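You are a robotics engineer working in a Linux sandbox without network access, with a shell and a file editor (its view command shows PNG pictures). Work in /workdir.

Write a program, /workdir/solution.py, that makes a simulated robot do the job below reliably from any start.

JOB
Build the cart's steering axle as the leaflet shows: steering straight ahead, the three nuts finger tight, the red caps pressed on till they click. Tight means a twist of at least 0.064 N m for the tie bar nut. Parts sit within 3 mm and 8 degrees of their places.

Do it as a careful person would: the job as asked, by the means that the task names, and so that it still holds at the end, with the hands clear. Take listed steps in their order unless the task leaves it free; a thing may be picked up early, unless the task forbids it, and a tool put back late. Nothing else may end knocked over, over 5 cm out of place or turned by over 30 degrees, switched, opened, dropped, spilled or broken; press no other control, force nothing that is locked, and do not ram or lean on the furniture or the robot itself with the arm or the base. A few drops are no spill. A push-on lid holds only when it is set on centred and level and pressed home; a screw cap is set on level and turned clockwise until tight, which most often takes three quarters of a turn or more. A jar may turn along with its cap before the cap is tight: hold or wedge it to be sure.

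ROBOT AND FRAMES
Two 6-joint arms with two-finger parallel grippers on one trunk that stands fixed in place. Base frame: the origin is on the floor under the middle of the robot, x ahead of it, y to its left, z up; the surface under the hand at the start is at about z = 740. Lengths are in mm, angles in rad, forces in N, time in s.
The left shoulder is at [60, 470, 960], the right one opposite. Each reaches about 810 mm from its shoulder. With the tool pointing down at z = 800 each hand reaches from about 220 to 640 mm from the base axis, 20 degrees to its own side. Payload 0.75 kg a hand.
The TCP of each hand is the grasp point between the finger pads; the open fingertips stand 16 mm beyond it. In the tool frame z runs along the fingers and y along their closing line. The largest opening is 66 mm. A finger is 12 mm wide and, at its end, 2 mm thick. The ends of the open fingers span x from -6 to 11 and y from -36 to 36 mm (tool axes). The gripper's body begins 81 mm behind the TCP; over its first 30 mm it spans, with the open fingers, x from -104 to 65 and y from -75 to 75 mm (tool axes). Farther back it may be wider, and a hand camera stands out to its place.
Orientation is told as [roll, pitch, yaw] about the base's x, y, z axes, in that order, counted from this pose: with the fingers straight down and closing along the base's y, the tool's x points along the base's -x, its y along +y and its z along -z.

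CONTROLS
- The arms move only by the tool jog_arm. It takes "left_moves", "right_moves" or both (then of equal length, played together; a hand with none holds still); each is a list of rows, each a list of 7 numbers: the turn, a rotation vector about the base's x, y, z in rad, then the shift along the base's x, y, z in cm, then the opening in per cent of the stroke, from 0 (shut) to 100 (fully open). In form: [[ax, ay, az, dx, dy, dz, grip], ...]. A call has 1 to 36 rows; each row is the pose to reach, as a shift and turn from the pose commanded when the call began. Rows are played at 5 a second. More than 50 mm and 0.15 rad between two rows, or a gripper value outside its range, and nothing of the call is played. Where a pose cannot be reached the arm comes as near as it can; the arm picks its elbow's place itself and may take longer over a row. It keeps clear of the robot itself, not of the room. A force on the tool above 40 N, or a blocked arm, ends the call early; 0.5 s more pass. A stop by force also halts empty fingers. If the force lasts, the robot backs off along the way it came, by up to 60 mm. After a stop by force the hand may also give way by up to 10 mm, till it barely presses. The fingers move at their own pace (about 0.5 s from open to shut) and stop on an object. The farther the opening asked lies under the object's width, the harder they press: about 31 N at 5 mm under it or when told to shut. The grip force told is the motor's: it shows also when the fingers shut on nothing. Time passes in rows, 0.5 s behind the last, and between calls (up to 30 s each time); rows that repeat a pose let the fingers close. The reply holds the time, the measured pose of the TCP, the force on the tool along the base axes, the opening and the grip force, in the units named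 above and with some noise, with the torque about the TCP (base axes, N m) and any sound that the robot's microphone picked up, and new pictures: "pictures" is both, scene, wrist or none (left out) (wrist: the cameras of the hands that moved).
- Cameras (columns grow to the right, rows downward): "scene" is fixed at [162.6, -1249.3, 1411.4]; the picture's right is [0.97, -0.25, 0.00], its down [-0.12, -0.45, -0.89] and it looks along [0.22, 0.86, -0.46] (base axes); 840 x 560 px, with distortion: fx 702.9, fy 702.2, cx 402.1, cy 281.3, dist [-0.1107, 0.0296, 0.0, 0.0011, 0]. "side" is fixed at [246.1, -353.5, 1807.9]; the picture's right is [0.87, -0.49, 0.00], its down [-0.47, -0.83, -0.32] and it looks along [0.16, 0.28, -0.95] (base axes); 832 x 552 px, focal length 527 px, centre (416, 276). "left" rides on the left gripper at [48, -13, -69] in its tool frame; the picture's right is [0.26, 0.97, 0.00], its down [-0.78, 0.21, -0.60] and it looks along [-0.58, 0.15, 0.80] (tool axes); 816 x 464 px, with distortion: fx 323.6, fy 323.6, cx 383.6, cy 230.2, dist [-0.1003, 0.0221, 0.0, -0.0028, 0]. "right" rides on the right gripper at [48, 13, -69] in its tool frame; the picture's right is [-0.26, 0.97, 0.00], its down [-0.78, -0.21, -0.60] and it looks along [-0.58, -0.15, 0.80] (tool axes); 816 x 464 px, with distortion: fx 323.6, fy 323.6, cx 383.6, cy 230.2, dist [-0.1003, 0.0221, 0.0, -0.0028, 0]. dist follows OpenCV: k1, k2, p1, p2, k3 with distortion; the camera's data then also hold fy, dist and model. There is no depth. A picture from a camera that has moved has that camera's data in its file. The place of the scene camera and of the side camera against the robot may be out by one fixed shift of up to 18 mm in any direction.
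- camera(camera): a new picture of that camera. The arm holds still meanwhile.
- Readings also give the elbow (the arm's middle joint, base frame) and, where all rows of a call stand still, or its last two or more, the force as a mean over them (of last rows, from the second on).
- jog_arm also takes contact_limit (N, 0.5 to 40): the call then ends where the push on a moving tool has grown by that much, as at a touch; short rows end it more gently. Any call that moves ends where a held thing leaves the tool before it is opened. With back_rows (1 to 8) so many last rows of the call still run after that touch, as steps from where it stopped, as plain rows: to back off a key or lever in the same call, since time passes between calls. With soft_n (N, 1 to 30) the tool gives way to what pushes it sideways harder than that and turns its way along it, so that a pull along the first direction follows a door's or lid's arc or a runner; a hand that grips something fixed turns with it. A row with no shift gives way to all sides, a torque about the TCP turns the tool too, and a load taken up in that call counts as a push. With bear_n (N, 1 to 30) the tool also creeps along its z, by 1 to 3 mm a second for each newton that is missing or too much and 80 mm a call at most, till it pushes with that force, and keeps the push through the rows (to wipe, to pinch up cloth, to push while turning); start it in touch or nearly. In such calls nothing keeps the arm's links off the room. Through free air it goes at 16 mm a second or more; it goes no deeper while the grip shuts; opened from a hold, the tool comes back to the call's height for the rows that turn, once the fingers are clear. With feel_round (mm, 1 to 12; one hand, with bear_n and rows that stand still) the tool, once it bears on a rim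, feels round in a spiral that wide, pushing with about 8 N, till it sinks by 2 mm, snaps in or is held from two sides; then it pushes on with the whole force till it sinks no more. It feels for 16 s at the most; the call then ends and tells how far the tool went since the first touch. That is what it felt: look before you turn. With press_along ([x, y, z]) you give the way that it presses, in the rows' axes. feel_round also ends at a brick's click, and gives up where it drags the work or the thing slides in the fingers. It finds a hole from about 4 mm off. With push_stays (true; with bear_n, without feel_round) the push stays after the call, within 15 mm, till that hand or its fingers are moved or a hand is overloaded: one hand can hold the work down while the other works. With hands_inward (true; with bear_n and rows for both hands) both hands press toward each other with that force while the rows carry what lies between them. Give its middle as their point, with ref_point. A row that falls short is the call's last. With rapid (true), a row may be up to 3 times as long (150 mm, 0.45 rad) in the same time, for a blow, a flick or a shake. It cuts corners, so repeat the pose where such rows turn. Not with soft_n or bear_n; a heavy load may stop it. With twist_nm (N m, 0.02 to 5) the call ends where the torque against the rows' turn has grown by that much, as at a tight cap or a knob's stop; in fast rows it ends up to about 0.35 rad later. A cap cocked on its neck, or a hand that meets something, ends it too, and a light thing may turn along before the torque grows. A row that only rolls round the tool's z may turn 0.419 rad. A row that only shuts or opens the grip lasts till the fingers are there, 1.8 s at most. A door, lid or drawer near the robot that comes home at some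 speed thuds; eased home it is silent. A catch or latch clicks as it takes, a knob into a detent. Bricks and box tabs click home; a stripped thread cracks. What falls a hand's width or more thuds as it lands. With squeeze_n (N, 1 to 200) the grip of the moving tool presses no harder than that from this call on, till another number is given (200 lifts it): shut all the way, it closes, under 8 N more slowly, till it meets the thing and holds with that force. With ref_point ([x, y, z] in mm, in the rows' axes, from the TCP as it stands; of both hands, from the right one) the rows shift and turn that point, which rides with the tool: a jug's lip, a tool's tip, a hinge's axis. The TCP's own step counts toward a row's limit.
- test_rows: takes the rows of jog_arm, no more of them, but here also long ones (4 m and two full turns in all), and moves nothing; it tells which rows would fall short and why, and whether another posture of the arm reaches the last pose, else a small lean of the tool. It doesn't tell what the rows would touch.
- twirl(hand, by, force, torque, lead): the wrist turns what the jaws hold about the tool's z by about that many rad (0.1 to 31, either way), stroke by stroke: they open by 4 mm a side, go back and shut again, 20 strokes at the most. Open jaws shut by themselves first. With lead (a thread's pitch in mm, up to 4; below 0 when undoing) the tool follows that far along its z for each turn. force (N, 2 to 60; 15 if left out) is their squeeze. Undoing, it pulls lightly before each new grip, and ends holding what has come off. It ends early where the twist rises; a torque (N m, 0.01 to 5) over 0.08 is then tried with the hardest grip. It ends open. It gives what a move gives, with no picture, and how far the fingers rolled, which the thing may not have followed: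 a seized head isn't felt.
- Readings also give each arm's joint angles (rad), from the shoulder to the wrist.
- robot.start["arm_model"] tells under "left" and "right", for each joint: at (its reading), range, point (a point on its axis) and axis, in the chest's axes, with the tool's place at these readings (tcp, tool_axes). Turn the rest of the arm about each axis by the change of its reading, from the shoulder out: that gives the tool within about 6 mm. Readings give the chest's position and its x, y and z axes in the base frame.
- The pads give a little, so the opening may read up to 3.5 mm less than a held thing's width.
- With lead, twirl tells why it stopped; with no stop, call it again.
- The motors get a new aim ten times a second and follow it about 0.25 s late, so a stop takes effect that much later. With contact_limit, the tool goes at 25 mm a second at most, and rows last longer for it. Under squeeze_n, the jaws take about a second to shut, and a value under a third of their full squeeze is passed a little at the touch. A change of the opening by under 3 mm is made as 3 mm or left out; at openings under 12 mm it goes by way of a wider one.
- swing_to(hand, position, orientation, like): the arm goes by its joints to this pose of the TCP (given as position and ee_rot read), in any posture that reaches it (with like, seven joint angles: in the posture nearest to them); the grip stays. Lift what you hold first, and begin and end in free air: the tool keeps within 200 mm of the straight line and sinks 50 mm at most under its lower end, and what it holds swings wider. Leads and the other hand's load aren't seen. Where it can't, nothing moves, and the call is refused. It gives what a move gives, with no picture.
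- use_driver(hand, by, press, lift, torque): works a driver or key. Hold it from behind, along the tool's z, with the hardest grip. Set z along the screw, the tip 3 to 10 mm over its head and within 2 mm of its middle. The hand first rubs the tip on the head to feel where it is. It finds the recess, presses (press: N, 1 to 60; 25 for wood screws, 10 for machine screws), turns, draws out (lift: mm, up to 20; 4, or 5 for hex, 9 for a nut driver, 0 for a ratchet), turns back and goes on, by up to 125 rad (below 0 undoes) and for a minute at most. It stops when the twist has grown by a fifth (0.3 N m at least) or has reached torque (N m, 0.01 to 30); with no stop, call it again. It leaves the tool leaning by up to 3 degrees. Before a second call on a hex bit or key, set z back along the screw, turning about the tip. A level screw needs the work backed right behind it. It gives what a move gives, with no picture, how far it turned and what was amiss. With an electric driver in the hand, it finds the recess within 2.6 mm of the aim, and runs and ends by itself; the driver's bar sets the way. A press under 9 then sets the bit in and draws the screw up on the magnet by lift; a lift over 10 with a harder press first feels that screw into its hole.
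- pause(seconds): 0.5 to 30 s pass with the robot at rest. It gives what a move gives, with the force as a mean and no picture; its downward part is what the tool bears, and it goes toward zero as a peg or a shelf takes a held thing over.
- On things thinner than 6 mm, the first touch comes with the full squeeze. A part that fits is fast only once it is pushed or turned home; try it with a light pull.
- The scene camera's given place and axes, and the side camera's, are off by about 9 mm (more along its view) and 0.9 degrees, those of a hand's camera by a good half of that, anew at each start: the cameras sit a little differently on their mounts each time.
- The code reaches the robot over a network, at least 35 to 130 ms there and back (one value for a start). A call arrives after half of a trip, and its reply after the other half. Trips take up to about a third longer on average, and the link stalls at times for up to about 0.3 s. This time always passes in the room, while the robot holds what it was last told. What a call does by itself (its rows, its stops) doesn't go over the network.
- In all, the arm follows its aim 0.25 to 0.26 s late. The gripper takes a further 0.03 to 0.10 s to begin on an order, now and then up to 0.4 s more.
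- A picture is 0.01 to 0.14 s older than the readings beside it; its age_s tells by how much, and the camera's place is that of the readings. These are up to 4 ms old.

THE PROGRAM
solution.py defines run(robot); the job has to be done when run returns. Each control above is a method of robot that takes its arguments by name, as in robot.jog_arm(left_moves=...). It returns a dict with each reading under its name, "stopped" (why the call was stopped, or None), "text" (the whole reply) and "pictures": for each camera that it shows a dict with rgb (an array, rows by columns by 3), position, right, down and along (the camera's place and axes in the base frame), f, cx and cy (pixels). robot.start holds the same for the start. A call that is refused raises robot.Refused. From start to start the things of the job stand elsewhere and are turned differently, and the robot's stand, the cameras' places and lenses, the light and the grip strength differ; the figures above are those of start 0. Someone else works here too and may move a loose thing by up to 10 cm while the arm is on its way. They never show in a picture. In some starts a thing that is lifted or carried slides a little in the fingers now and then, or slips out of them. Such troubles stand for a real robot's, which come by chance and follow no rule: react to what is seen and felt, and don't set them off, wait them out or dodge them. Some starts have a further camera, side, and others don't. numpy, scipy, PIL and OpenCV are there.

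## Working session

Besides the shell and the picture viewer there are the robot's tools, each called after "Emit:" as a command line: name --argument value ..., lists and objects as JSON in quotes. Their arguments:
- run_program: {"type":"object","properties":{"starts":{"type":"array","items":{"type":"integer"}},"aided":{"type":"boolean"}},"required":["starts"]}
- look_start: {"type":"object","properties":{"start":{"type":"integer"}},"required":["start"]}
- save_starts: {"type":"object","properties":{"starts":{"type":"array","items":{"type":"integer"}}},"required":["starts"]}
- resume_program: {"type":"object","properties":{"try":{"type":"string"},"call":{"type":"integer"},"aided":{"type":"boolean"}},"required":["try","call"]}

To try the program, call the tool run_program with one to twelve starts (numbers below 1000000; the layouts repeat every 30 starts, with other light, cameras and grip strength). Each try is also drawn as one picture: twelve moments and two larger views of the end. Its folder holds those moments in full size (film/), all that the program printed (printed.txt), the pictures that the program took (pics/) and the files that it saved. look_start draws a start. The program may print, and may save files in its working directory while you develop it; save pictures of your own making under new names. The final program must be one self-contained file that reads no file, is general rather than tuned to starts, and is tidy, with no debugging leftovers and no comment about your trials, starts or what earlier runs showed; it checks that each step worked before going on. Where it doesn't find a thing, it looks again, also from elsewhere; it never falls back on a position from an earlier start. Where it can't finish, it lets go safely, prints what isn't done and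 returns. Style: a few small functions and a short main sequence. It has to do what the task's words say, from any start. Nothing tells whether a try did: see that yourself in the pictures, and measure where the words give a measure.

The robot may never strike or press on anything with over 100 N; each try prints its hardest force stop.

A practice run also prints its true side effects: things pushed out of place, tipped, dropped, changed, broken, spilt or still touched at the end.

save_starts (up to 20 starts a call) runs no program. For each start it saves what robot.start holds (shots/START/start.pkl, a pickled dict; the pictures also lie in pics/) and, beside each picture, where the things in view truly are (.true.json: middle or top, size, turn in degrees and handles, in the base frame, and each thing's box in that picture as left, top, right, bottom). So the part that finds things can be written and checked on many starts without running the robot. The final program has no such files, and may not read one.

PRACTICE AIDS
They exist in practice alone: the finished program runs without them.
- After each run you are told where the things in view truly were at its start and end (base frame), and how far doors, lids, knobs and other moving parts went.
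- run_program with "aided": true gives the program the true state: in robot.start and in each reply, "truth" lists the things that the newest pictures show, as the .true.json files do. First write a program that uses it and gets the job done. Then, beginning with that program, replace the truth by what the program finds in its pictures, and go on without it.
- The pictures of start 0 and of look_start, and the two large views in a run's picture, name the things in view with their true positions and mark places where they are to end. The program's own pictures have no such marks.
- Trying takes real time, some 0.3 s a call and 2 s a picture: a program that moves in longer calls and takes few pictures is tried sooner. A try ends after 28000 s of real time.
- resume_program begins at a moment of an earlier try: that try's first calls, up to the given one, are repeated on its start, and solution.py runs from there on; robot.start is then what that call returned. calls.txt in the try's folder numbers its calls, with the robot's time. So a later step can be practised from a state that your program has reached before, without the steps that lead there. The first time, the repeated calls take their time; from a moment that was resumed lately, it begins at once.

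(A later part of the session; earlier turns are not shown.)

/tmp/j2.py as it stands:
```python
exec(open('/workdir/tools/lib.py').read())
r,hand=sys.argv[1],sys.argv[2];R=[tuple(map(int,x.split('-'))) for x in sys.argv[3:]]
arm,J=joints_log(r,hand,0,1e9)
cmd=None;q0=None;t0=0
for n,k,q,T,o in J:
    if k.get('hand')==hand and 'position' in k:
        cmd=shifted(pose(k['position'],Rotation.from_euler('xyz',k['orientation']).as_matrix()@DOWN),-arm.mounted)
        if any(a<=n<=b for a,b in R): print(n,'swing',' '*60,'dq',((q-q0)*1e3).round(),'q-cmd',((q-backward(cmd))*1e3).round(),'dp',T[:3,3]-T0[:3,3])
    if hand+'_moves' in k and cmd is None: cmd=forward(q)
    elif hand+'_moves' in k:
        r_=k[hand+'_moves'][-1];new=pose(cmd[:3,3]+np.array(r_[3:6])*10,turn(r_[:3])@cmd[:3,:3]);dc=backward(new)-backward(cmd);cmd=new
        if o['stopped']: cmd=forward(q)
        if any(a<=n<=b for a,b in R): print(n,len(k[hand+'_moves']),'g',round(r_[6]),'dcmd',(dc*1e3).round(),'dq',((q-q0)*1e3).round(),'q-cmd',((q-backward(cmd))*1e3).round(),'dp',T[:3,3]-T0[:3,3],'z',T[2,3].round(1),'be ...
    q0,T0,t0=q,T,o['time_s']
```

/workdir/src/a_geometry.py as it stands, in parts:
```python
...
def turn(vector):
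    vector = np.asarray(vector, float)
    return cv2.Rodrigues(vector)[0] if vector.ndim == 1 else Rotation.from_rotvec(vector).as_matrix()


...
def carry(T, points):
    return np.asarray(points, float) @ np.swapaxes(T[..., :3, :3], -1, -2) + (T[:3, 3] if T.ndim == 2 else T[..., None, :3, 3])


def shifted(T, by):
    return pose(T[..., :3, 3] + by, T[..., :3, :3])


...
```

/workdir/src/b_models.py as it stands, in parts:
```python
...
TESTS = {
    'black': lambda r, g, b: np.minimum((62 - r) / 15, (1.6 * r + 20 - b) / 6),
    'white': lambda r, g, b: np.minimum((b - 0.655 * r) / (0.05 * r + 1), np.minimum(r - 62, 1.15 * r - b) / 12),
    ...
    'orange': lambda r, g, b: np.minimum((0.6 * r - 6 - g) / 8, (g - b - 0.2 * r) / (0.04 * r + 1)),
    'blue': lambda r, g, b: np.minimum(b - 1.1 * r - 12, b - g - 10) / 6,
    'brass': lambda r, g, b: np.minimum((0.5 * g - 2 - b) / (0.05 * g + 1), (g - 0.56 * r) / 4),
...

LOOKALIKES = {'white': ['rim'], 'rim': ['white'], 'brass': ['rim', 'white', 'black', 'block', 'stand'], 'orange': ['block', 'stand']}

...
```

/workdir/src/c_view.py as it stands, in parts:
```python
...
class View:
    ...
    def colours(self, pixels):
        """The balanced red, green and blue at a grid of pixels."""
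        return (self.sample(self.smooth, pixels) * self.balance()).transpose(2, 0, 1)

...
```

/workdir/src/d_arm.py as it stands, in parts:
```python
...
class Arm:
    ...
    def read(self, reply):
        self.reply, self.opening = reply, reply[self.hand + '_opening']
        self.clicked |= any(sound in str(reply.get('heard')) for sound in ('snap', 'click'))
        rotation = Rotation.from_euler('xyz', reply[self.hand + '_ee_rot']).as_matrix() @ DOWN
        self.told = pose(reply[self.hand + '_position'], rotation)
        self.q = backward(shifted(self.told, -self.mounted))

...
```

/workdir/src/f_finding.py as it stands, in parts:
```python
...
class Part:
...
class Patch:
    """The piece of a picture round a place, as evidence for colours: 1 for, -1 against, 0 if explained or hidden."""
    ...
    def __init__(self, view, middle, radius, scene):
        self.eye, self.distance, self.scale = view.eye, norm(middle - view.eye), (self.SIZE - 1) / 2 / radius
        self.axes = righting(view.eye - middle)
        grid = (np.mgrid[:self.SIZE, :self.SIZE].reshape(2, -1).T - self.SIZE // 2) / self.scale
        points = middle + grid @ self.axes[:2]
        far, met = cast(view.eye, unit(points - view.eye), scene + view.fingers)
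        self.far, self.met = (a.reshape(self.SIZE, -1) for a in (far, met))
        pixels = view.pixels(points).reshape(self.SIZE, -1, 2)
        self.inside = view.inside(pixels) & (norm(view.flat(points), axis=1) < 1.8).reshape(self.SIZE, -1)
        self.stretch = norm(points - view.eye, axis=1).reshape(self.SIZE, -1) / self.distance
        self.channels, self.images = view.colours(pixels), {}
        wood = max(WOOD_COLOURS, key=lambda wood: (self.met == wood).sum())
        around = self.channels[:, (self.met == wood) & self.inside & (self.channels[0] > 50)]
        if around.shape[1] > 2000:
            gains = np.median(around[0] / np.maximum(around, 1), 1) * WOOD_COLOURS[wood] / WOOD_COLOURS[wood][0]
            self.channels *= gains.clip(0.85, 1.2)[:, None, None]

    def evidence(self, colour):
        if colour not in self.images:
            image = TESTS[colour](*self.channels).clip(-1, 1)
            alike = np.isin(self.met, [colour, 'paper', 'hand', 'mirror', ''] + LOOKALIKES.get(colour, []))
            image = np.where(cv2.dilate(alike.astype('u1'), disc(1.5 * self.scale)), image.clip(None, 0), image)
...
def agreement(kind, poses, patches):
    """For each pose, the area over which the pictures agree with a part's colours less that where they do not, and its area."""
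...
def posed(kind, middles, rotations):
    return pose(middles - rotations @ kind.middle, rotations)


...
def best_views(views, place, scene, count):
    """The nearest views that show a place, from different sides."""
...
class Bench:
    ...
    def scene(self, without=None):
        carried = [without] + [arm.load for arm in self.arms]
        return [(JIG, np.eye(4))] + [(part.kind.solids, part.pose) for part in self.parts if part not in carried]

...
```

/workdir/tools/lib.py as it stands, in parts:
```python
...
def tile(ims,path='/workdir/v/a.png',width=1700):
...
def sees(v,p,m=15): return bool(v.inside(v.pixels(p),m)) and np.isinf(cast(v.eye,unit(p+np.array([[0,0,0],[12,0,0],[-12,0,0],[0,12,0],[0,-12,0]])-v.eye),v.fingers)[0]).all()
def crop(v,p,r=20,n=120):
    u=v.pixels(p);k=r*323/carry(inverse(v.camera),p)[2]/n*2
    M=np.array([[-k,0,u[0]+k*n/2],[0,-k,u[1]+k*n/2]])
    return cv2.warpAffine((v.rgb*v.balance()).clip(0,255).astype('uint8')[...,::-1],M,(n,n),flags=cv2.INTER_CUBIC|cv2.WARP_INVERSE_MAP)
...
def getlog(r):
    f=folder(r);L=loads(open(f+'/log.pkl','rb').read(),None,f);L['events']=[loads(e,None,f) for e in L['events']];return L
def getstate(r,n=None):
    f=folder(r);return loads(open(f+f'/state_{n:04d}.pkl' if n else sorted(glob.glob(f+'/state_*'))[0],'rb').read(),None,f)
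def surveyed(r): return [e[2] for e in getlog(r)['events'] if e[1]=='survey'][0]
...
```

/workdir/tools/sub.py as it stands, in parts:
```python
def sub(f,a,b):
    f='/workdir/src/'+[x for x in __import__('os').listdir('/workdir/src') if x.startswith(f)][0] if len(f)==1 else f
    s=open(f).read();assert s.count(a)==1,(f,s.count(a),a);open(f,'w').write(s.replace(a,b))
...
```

```bash
cd /workdir && sed -n '/286 619s\] MARK spacer/,/406 921s\] MARK/p' runs/024_start24/printed.txt | cut -c1-150 | grep -v "in hand" | head -120
```

```text
[286 619s] MARK spacer
[320 722s] examine spacer 0.68 [-47.26 224.18   5.19] moved [0.04 0.06 0.18] tilt 0
[320 722s] plan left 3.4 False [-100.   40.   -0.] tilt 8
[323 728s] at grasp [ 0.38  0.14  0.91 -0.14 -0.13 -0.38]
[324 729s] gripped [ 0.38  0.23  0.71 -0.07 -0.05 -0.38] 15.0 of 15.6
[328 735s] set down [ 3.85  0.69  0.08 -0.38 -0.41  0.23]
[331 739s] examine spacer 0.61 [-95.79  39.64   5.04] moved [-0.18 -0.37  0.03] tilt 0
[331 739s] MARK spacer
[361 844s] examine spacer 0.82 [-95.82  39.42   5.15] moved [-0.03 -0.22  0.11] tilt 0
[361 844s] plan right 0.7 True [  63.6  -188.54   36.7 ] tilt 7
[364 848s] at grasp [ 0.05  0.72  0.42 -0.04  0.05 -0.08]
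[365 849s] gripped [ 0.64  1.72  0.93  0.16 -0.05  0.09] 14.7 of 15.6
[368 855s] track right knuckle 0.57 [-0.42 -0.29 -0.29] -38.0
[369 856s] lined up [0. 0.] [-0.34 -0.44 29.56 -0.32 -0.29  0.42]
[370 857s] threading [ 0.54 -0.24 18.11  0.12 -0.21 -0.29] rise 26.3 [1.1, 0.0, 1.4]
[371 858s] down 0 [ 0.39  0.04  2.26  0.18 -0.05 -0.28] [1.7, 0.9, 2.6]
[374 862s] track right knuckle 0.56 [-0.19 -0.25 -0.34] -38.2
[374 862s] seat spacer 0.51 0.63 [-0.02 -0.17  0.67]
[375 866s] track yoke 0.79 [-0.07 -0.98  0.12] 0.4
[381 879s] at grasp [ 0.71 -1.73  1.05 -0.4  -0.16 -0.32]
[383 882s] gripped [ 0.02 -1.15 -0.76 -0.3   0.02 -0.39] 32.3 of 32.0
[384 883s] track yoke 0.68 [-0.29 -0.4  -0.07] -15.7
[384 883s] steer -16.7 [3.6, -5.9, -1.6] 32.3
[385 885s] track yoke 0.57 [-0.42 -0.65 -0.24] -32.0
[385 885s] steer -33.9 [1.7, -4.2, 0.8] 32.3
[386 886s] track yoke 0.51 [-0.25 -0.56  0.  ] -48.2
[386 886s] steer -51.1 [0.4, -3.8, 0.9] 32.3
[387 889s] CALL jog_arm stopped in row 12 (left hand): the held thing left the tool; the commanded pose is now the measured one []
[389 891s] track yoke 0.48 [ 1.26 -0.91  0.25] -78.0
[389 891s] steer -64.3 [-2.7, 2.6, 0.4] 0.0
[392 895s] MARK spacer
[394 904s] examine spacer 0.73 [-149.55  172.98   -7.1 ] moved [-0.24 -0.07  0.02] tilt 0
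[394 904s] plan left 3.5 False [-100.   40.   -0.] tilt 7
[397 908s] at grasp [ 0.37 -1.09  1.55 -0.11 -0.29  0.08]
[399 911s] gripped [ 0.08 -1.2   0.35 -0.1  -0.23  0.2 ] 14.4 of 15.6
[403 917s] set down [ 2.08 -0.29  0.17 -0.03 -0.52 -0.25]
[406 921s] examine spacer 0.6 [-97.84  39.56   5.02] moved [ 0.04 -0.93 -0.78] tilt 0
[406 921s] MARK spacer
```

```bash
cd /workdir && cat > /tmp/k7.py <<'E'
exec(open('/workdir/tools/lib.py').read())
r='024_start0';L=getlog(r);ims=[]
for e in L['events']:
    if e[1]=='track' and e[0]>=530:
        v=e[4][0];parts=e[5];rk=[p for p in parts if p.kind is RIGHT_KNUCKLE][0]
        p=carry(rk.pose,(LEVER,0,20))
        if sees(v,p,8) and norm(v.eye-p)<420:
            im=crop(v,p,32,100);cv2.putText(im,f'{e[0]}',(2,12),0,.4,(255,255,255));ims.append(im)
print(len(ims));tile(ims[:100])
E
python3 /tmp/k7.py; python3 /tmp/j2.py 024_start24 left 383-389 2>&1 | cut -c1-200
```

```text
15
383 4 g 0 dcmd [0. 0. 0. 0. 0. 0.] dq [ 0.  1.  2. -1. -0.  4.] q-cmd [-1. 11.  6.  1. -6.  3.] dp [-0.39  0.48 -1.41] z 44.1 bend 0.52 [1.4, -3.6, 3.0] -0.04
384 4 g 0 dcmd [  53. -209.  372.  -41. -295.  297.] dq [  49. -183.  365.  -39. -289.  290.] q-cmd [-4. 37. -2.  3. -0. -4.] dp [ 3.26 23.35 -0.21] z 43.9 bend 0.88 [3.6, -5.9, -1.6] -0.01 pic
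385 4 g 0 dcmd [  71.  -86.  170. -119. -169.  392.] dq [  67.  -86.  169. -116. -167.  383.] q-cmd [ -8.  37.  -2.   6.   1. -13.] dp [ 8.77 19.84  0.25] z 44.2 bend 1.05 [1.7, -4.2, 0.8] 0.03 pic
386 4 g 0 dcmd [  85.  -28.   54. -207.  -64.  498.] dq [  82.  -27.   50. -200.  -54.  494.] q-cmd [-12.  38.  -7.  13.  12. -16.] dp [14.84 16.7   0.11] z 44.3 bend 1.1 [0.4, -3.8, 0.9] -0.08 pic
387 22 g 0 dcmd [   31.    19.   -20.   -78.    18. -2823.] dq [   30.    -1.     9.   -51.     1. -1436.] q-cmd [ 0.  0. -0.  0. -0.  0.] dp [ 6.88  9.96 -2.75] z 41.5 bend 1.11 [0.1, -0.3, -0.1] 0.0
388 swing                                                              dq [-0. -0. -1. -0.  5.  1.] q-cmd [-3. 10. 13.  1. -1.  0.] dp [-0.31  0.2   0.19]
389 1 g 0 dcmd [0. 0. 0. 0. 0. 0.] dq [ 0.  0. -1.  0.  0.  0.] q-cmd [-2. 10. 13.  1. -1.  0.] dp [ 0.1 -0.1  0. ] z 41.7 bend 1.11 [-2.7, 2.6, 0.4] 0.01 pic
```

View /workdir/v/a.png

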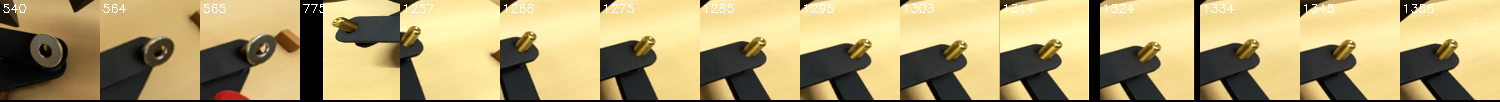

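```bash
cd /workdir
cat tools/sub.py; cat > /tmp/e4.py <<'E'
exec(open('/workdir/tools/sub.py').read())
sub('f','''        self.channels, self.images = view.colours(pixels), {}
        wood = max(WOOD_COLOURS, key=lambda wood: (self.met == wood).sum())
        around = self.channels[:, (self.met == wood) & self.inside & (self.channels[0] > 50)]
        if around.shape[1] > 2000:
            gains = np.median(around[0] / np.maximum(around, 1), 1) * WOOD_COLOURS[wood] / WOOD_COLOURS[wood][0]
            self.channels *= gains.clip(0.85, 1.2)[:, None, None]

    def evidence(self, colour):
        if colour not in self.images:
            image = TESTS[colour](*self.channels).clip(-1, 1)
''','''        self.channels, self.images, self.wood = view.colours(pixels), {}, np.isin(self.met, list(WOOD_COLOURS))
        around = self.channels[:, self.wood & self.inside & (self.channels[0] > 50)]
        self.hue = np.median(around / around[0], 1) if around.shape[1] > 1000 else None

    def judged(self, colour):
        """The channels as a colour's test needs them: evened for glare and shade on the wood round about, which it may resemble."""
        if self.hue is None or colour not in WOOD_HUES:
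            return self.channels
        channels = self.channels * (WOOD_HUES[colour] / self.hue).clip(0.8, 1.35)[:, None, None]
        mirrored = (colour in ('white', 'rim')) & ndimage.binary_erosion(self.wood, iterations=3)
        return channels * np.where(mirrored, (90 / channels[0].clip(20)).clip(1), 1)

    def evidence(self, colour):
        if colour not in self.images:
            image = TESTS[colour](*self.judged(colour)).clip(-1, 1)
''')
sub('b','''LOOKALIKES =''','''WOOD_HUES = {'white': (1, 0.84, 0.56), 'rim': (1, 0.84, 0.56), 'brass': (1, 0.84, 0.51), 'red': (1, 0.8, 0.5), 'orange': (1, 0.8, 0.5)}
LOOKALIKES =''')
sub('b','''    'black': lambda r, g, b: np.minimum((62 - r) / 15, (1.6 * r + 20 - b) / 6),''','''    'black': lambda r, g, b: np.minimum(((62 + 6 * (b - 0.8 * r)).clip(62, 120) - r) / 15, (1.6 * r + 20 - b) / 6),''')
sub('b','''np.minimum(b - 1.1 * r - 12, b - g - 10) / 6''','''np.minimum(b - 1.05 * r - 12, b - g - 10) / 6''')
E
cat > /tmp/k8.py <<'E'
exec(open('/workdir/tools/lib.py').read())
if len(sys.argv)>1: exec(sys.argv[1])
rows={};rng=np.random.default_rng(0)
for s in (0,4,7,11,13,15,23,24):
  r=f'024_start{s}';C=[];seen=set()
  for e in getlog(r)['events']:
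    if e[1]=='examine':
        key=(e[2].name,tuple((e[3][:2,3]/8).round()))
        if key in seen or (s,e[0]) in ((0,155),(23,147),(11,45)): continue
        seen.add(key);C.append(('ex',e[0],e[2],e[3],e[4],[(JIG,np.eye(4))]+[(p.kind.solids,p.pose) for j,p in enumerate(e[5]) if j!=e[6]]))
  V=surveyed(r);b=getstate(r)
  for s2,kind,p in ((7,NUT,(82,-386.5,3.9)),(13,SPACER,(-54.1,306.1,5)),(24,SPACER,(-150.1,172.8,-7)),(24,NUT,(-84.9,-337.6,4)),(23,SPACER,(2.3,438.8,-7)),(11,COLLAR,(31.6,420,4))):
    if s2==s: b.parts.append(Part(kind,posed(kind,np.array(p),np.eye(3))))
  for p in b.parts[1:]: C.append(('su',0,p.kind,p.pose,best_views(V,p.middle,b.scene(p),3),b.scene(p)))
  for tag,n,kind,T,views,sc in C:
    def score(T,sc):
        o,a=agreement(kind,T[None],[Patch(v,carry(T,kind.middle),kind.radius+15,sc) for v in views])[:,0];return o/max(a,1)
    d=turn(Z*rng.uniform(0,6.3))@X*(kind.radius*2+8)
    rows.setdefault((kind.name[-7:],tag),[]).append((score(T,sc),score(shifted(T,d),sc+[(kind.solids,T)]),s,n))
for k,r in sorted(rows.items()):
    r=np.array(r);print(k,len(r),'true',np.percentile(r[:,0],[0,10,50]),'false',np.percentile(r[:,1],[50,90,100]),'worst',r[np.argsort(r[:,0])[:2],2:].astype(int).tolist())
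E
python3 /tmp/k8.py; python3 /tmp/e4.py; echo NEW; python3 /tmp/k8.py
```

```text
def sub(f,a,b):
    f='/workdir/src/'+[x for x in __import__('os').listdir('/workdir/src') if x.startswith(f)][0] if len(f)==1 else f
    s=open(f).read();assert s.count(a)==1,(f,s.count(a),a);open(f,'w').write(s.replace(a,b))
def cut(f,a,b,new):
    f='/workdir/src/'+[x for x in __import__('os').listdir('/workdir/src') if x.startswith(f)][0] if len(f)==1 else f
    s=open(f).read();assert s.count(a)==1,(f,s.count(a),a);i=s.index(a);j=s.index(b,i+1) if b else len(s);open(f,'w').write(s[:i]+new+s[j:])
(' collar', 'ex') 30 true [-0.29  0.3   0.89] false [-0.99 -0.89 -0.38] worst [[13, 135], [23, 86]]
(' collar', 'su') 24 true [0.25 0.51 0.85] false [-0.99 -0.88 -0.72] worst [[11, 0], [23, 0]]
('bar pin', 'su') 8 true [0.67 0.78 0.89] false [-0.97 -0.84 -0.79] worst [[4, 0], [13, 0]]
('knuckle', 'ex') 12 true [0.48 0.7  0.75] false [-0.58 -0.32 -0.29] worst [[23, 151], [0, 162]]
('knuckle', 'su') 16 true [0.52 0.63 0.72] false [-0.88 -0.75 -0.49] worst [[23, 0], [11, 0]]
('nut', 'ex') 17 true [0.78 0.78 0.85] false [-1.   -0.89 -0.84] worst [[15, 671], [0, 615]]
('nut', 'su') 23 true [-0.08  0.31  0.55] false [-1.   -0.9  -0.77] worst [[7, 0], [24, 0]]
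('red cap', 'ex') 19 true [0.86 0.88 0.91] false [-0.99 -0.91 -0.9 ] worst [[23, 356], [24, 204]]
('red cap', 'su') 24 true [0.52 0.81 0.87] false [-1.   -0.87 -0.85] worst [[7, 0], [7, 0]]
('spacer', 'ex') 16 true [0.49 0.51 0.68] false [-1.   -0.94 -0.93] worst [[23, 404], [0, 449]]
('spacer', 'su') 24 true [0.05 0.3  0.57] false [-1.   -0.95 -0.89] worst [[23, 0], [24, 0]]
('tie bar', 'ex') 5 true [0.67 0.67 0.68] false [0. 0. 0.] worst [[23, 525], [15, 447]]
('tie bar', 'su') 8 true [0.58 0.58 0.69] false [-0.61  0.    0.  ] worst [[23, 0], [4, 0]]
('washer', 'ex') 12 true [0.51 0.72 0.87] false [-1.   -0.97 -0.92] worst [[0, 582], [15, 521]]
('washer', 'su') 24 true [0.41 0.5  0.79] false [-1.   -0.89 -0.88] worst [[15, 0], [23, 0]]
('yoke', 'ex') 6 true [0.74 0.74 0.79] false [-0.68 -0.44 -0.42] worst [[23, 126], [0, 134]]
('yoke', 'su') 8 true [0.6  0.67 0.86] false [-0.6  -0.42 -0.18] worst [[23, 0], [0, 0]]
NEW
(' collar', 'ex') 30 true [0.08 0.85 0.91] false [-0.97 -0.88 -0.29] worst [[13, 135], [13, 41]]
(' collar', 'su') 24 true [0.59 0.84 0.9 ] false [-0.98 -0.86 -0.71] worst [[13, 0], [23, 0]]
('bar pin', 'su') 8 true [0.7  0.79 0.9 ] false [-0.97 -0.83 -0.79] worst [[4, 0], [13, 0]]
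('knuckle', 'ex') 12 true [0.59 0.73 0.8 ] false [-0.58 -0.31 -0.29] worst [[23, 151], [0, 162]]
('knuckle', 'su') 16 true [0.65 0.7  0.79] false [-0.88 -0.75 -0.49] worst [[11, 0], [23, 0]]
('nut', 'ex') 17 true [0.8  0.81 0.87] false [-1.   -0.88 -0.83] worst [[0, 615], [15, 671]]
('nut', 'su') 23 true [0.29 0.46 0.64] false [-1.   -0.9  -0.77] worst [[7, 0], [24, 0]]
('red cap', 'ex') 19 true [0.87 0.87 0.92] false [-0.99 -0.91 -0.9 ] worst [[23, 356], [7, 211]]
('red cap', 'su') 24 true [0.51 0.82 0.88] false [-1.   -0.87 -0.85] worst [[7, 0], [7, 0]]
('spacer', 'ex') 16 true [0.51 0.56 0.68] false [-1.   -0.94 -0.93] worst [[23, 469], [23, 451]]
('spacer', 'su') 24 true [0.05 0.37 0.59] false [-1.   -0.95 -0.89] worst [[13, 0], [13, 0]]
('tie bar', 'ex') 5 true [0.7  0.7  0.71] false [0. 0. 0.] worst [[23, 525], [0, 508]]
('tie bar', 'su') 8 true [0.58 0.59 0.69] false [-0.61  0.    0.  ] worst [[4, 0], [23, 0]]
('washer', 'ex') 12 true [0.75 0.86 0.89] false [-1.   -0.92 -0.87] worst [[0, 594], [15, 521]]
('washer', 'su') 24 true [0.53 0.73 0.85] false [-1.   -0.89 -0.88] worst [[13, 0], [15, 0]]
('yoke', 'ex') 6 true [0.89 0.89 0.91] false [-0.68 -0.44 -0.42] worst [[0, 134], [15, 133]]
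('yoke', 'su') 8 true [0.8  0.85 0.89] false [-0.6  -0.42 -0.18] worst [[23, 0], [13, 0]]
```

```bash
cd /workdir; ls; wc -l src/*
```

```text
bak
pics
runs
shots
solution.py
src
start0
tools
v
  169 src/a_geometry.py
  172 src/b_models.py
  134 src/c_view.py
  199 src/d_arm.py
   49 src/e_calibration.py
  350 src/f_finding.py
   88 src/g_moving.py
  137 src/h_planning.py
  270 src/i_actions.py
  177 src/j_fastening.py
  102 src/k_main.py
 1847 total
```

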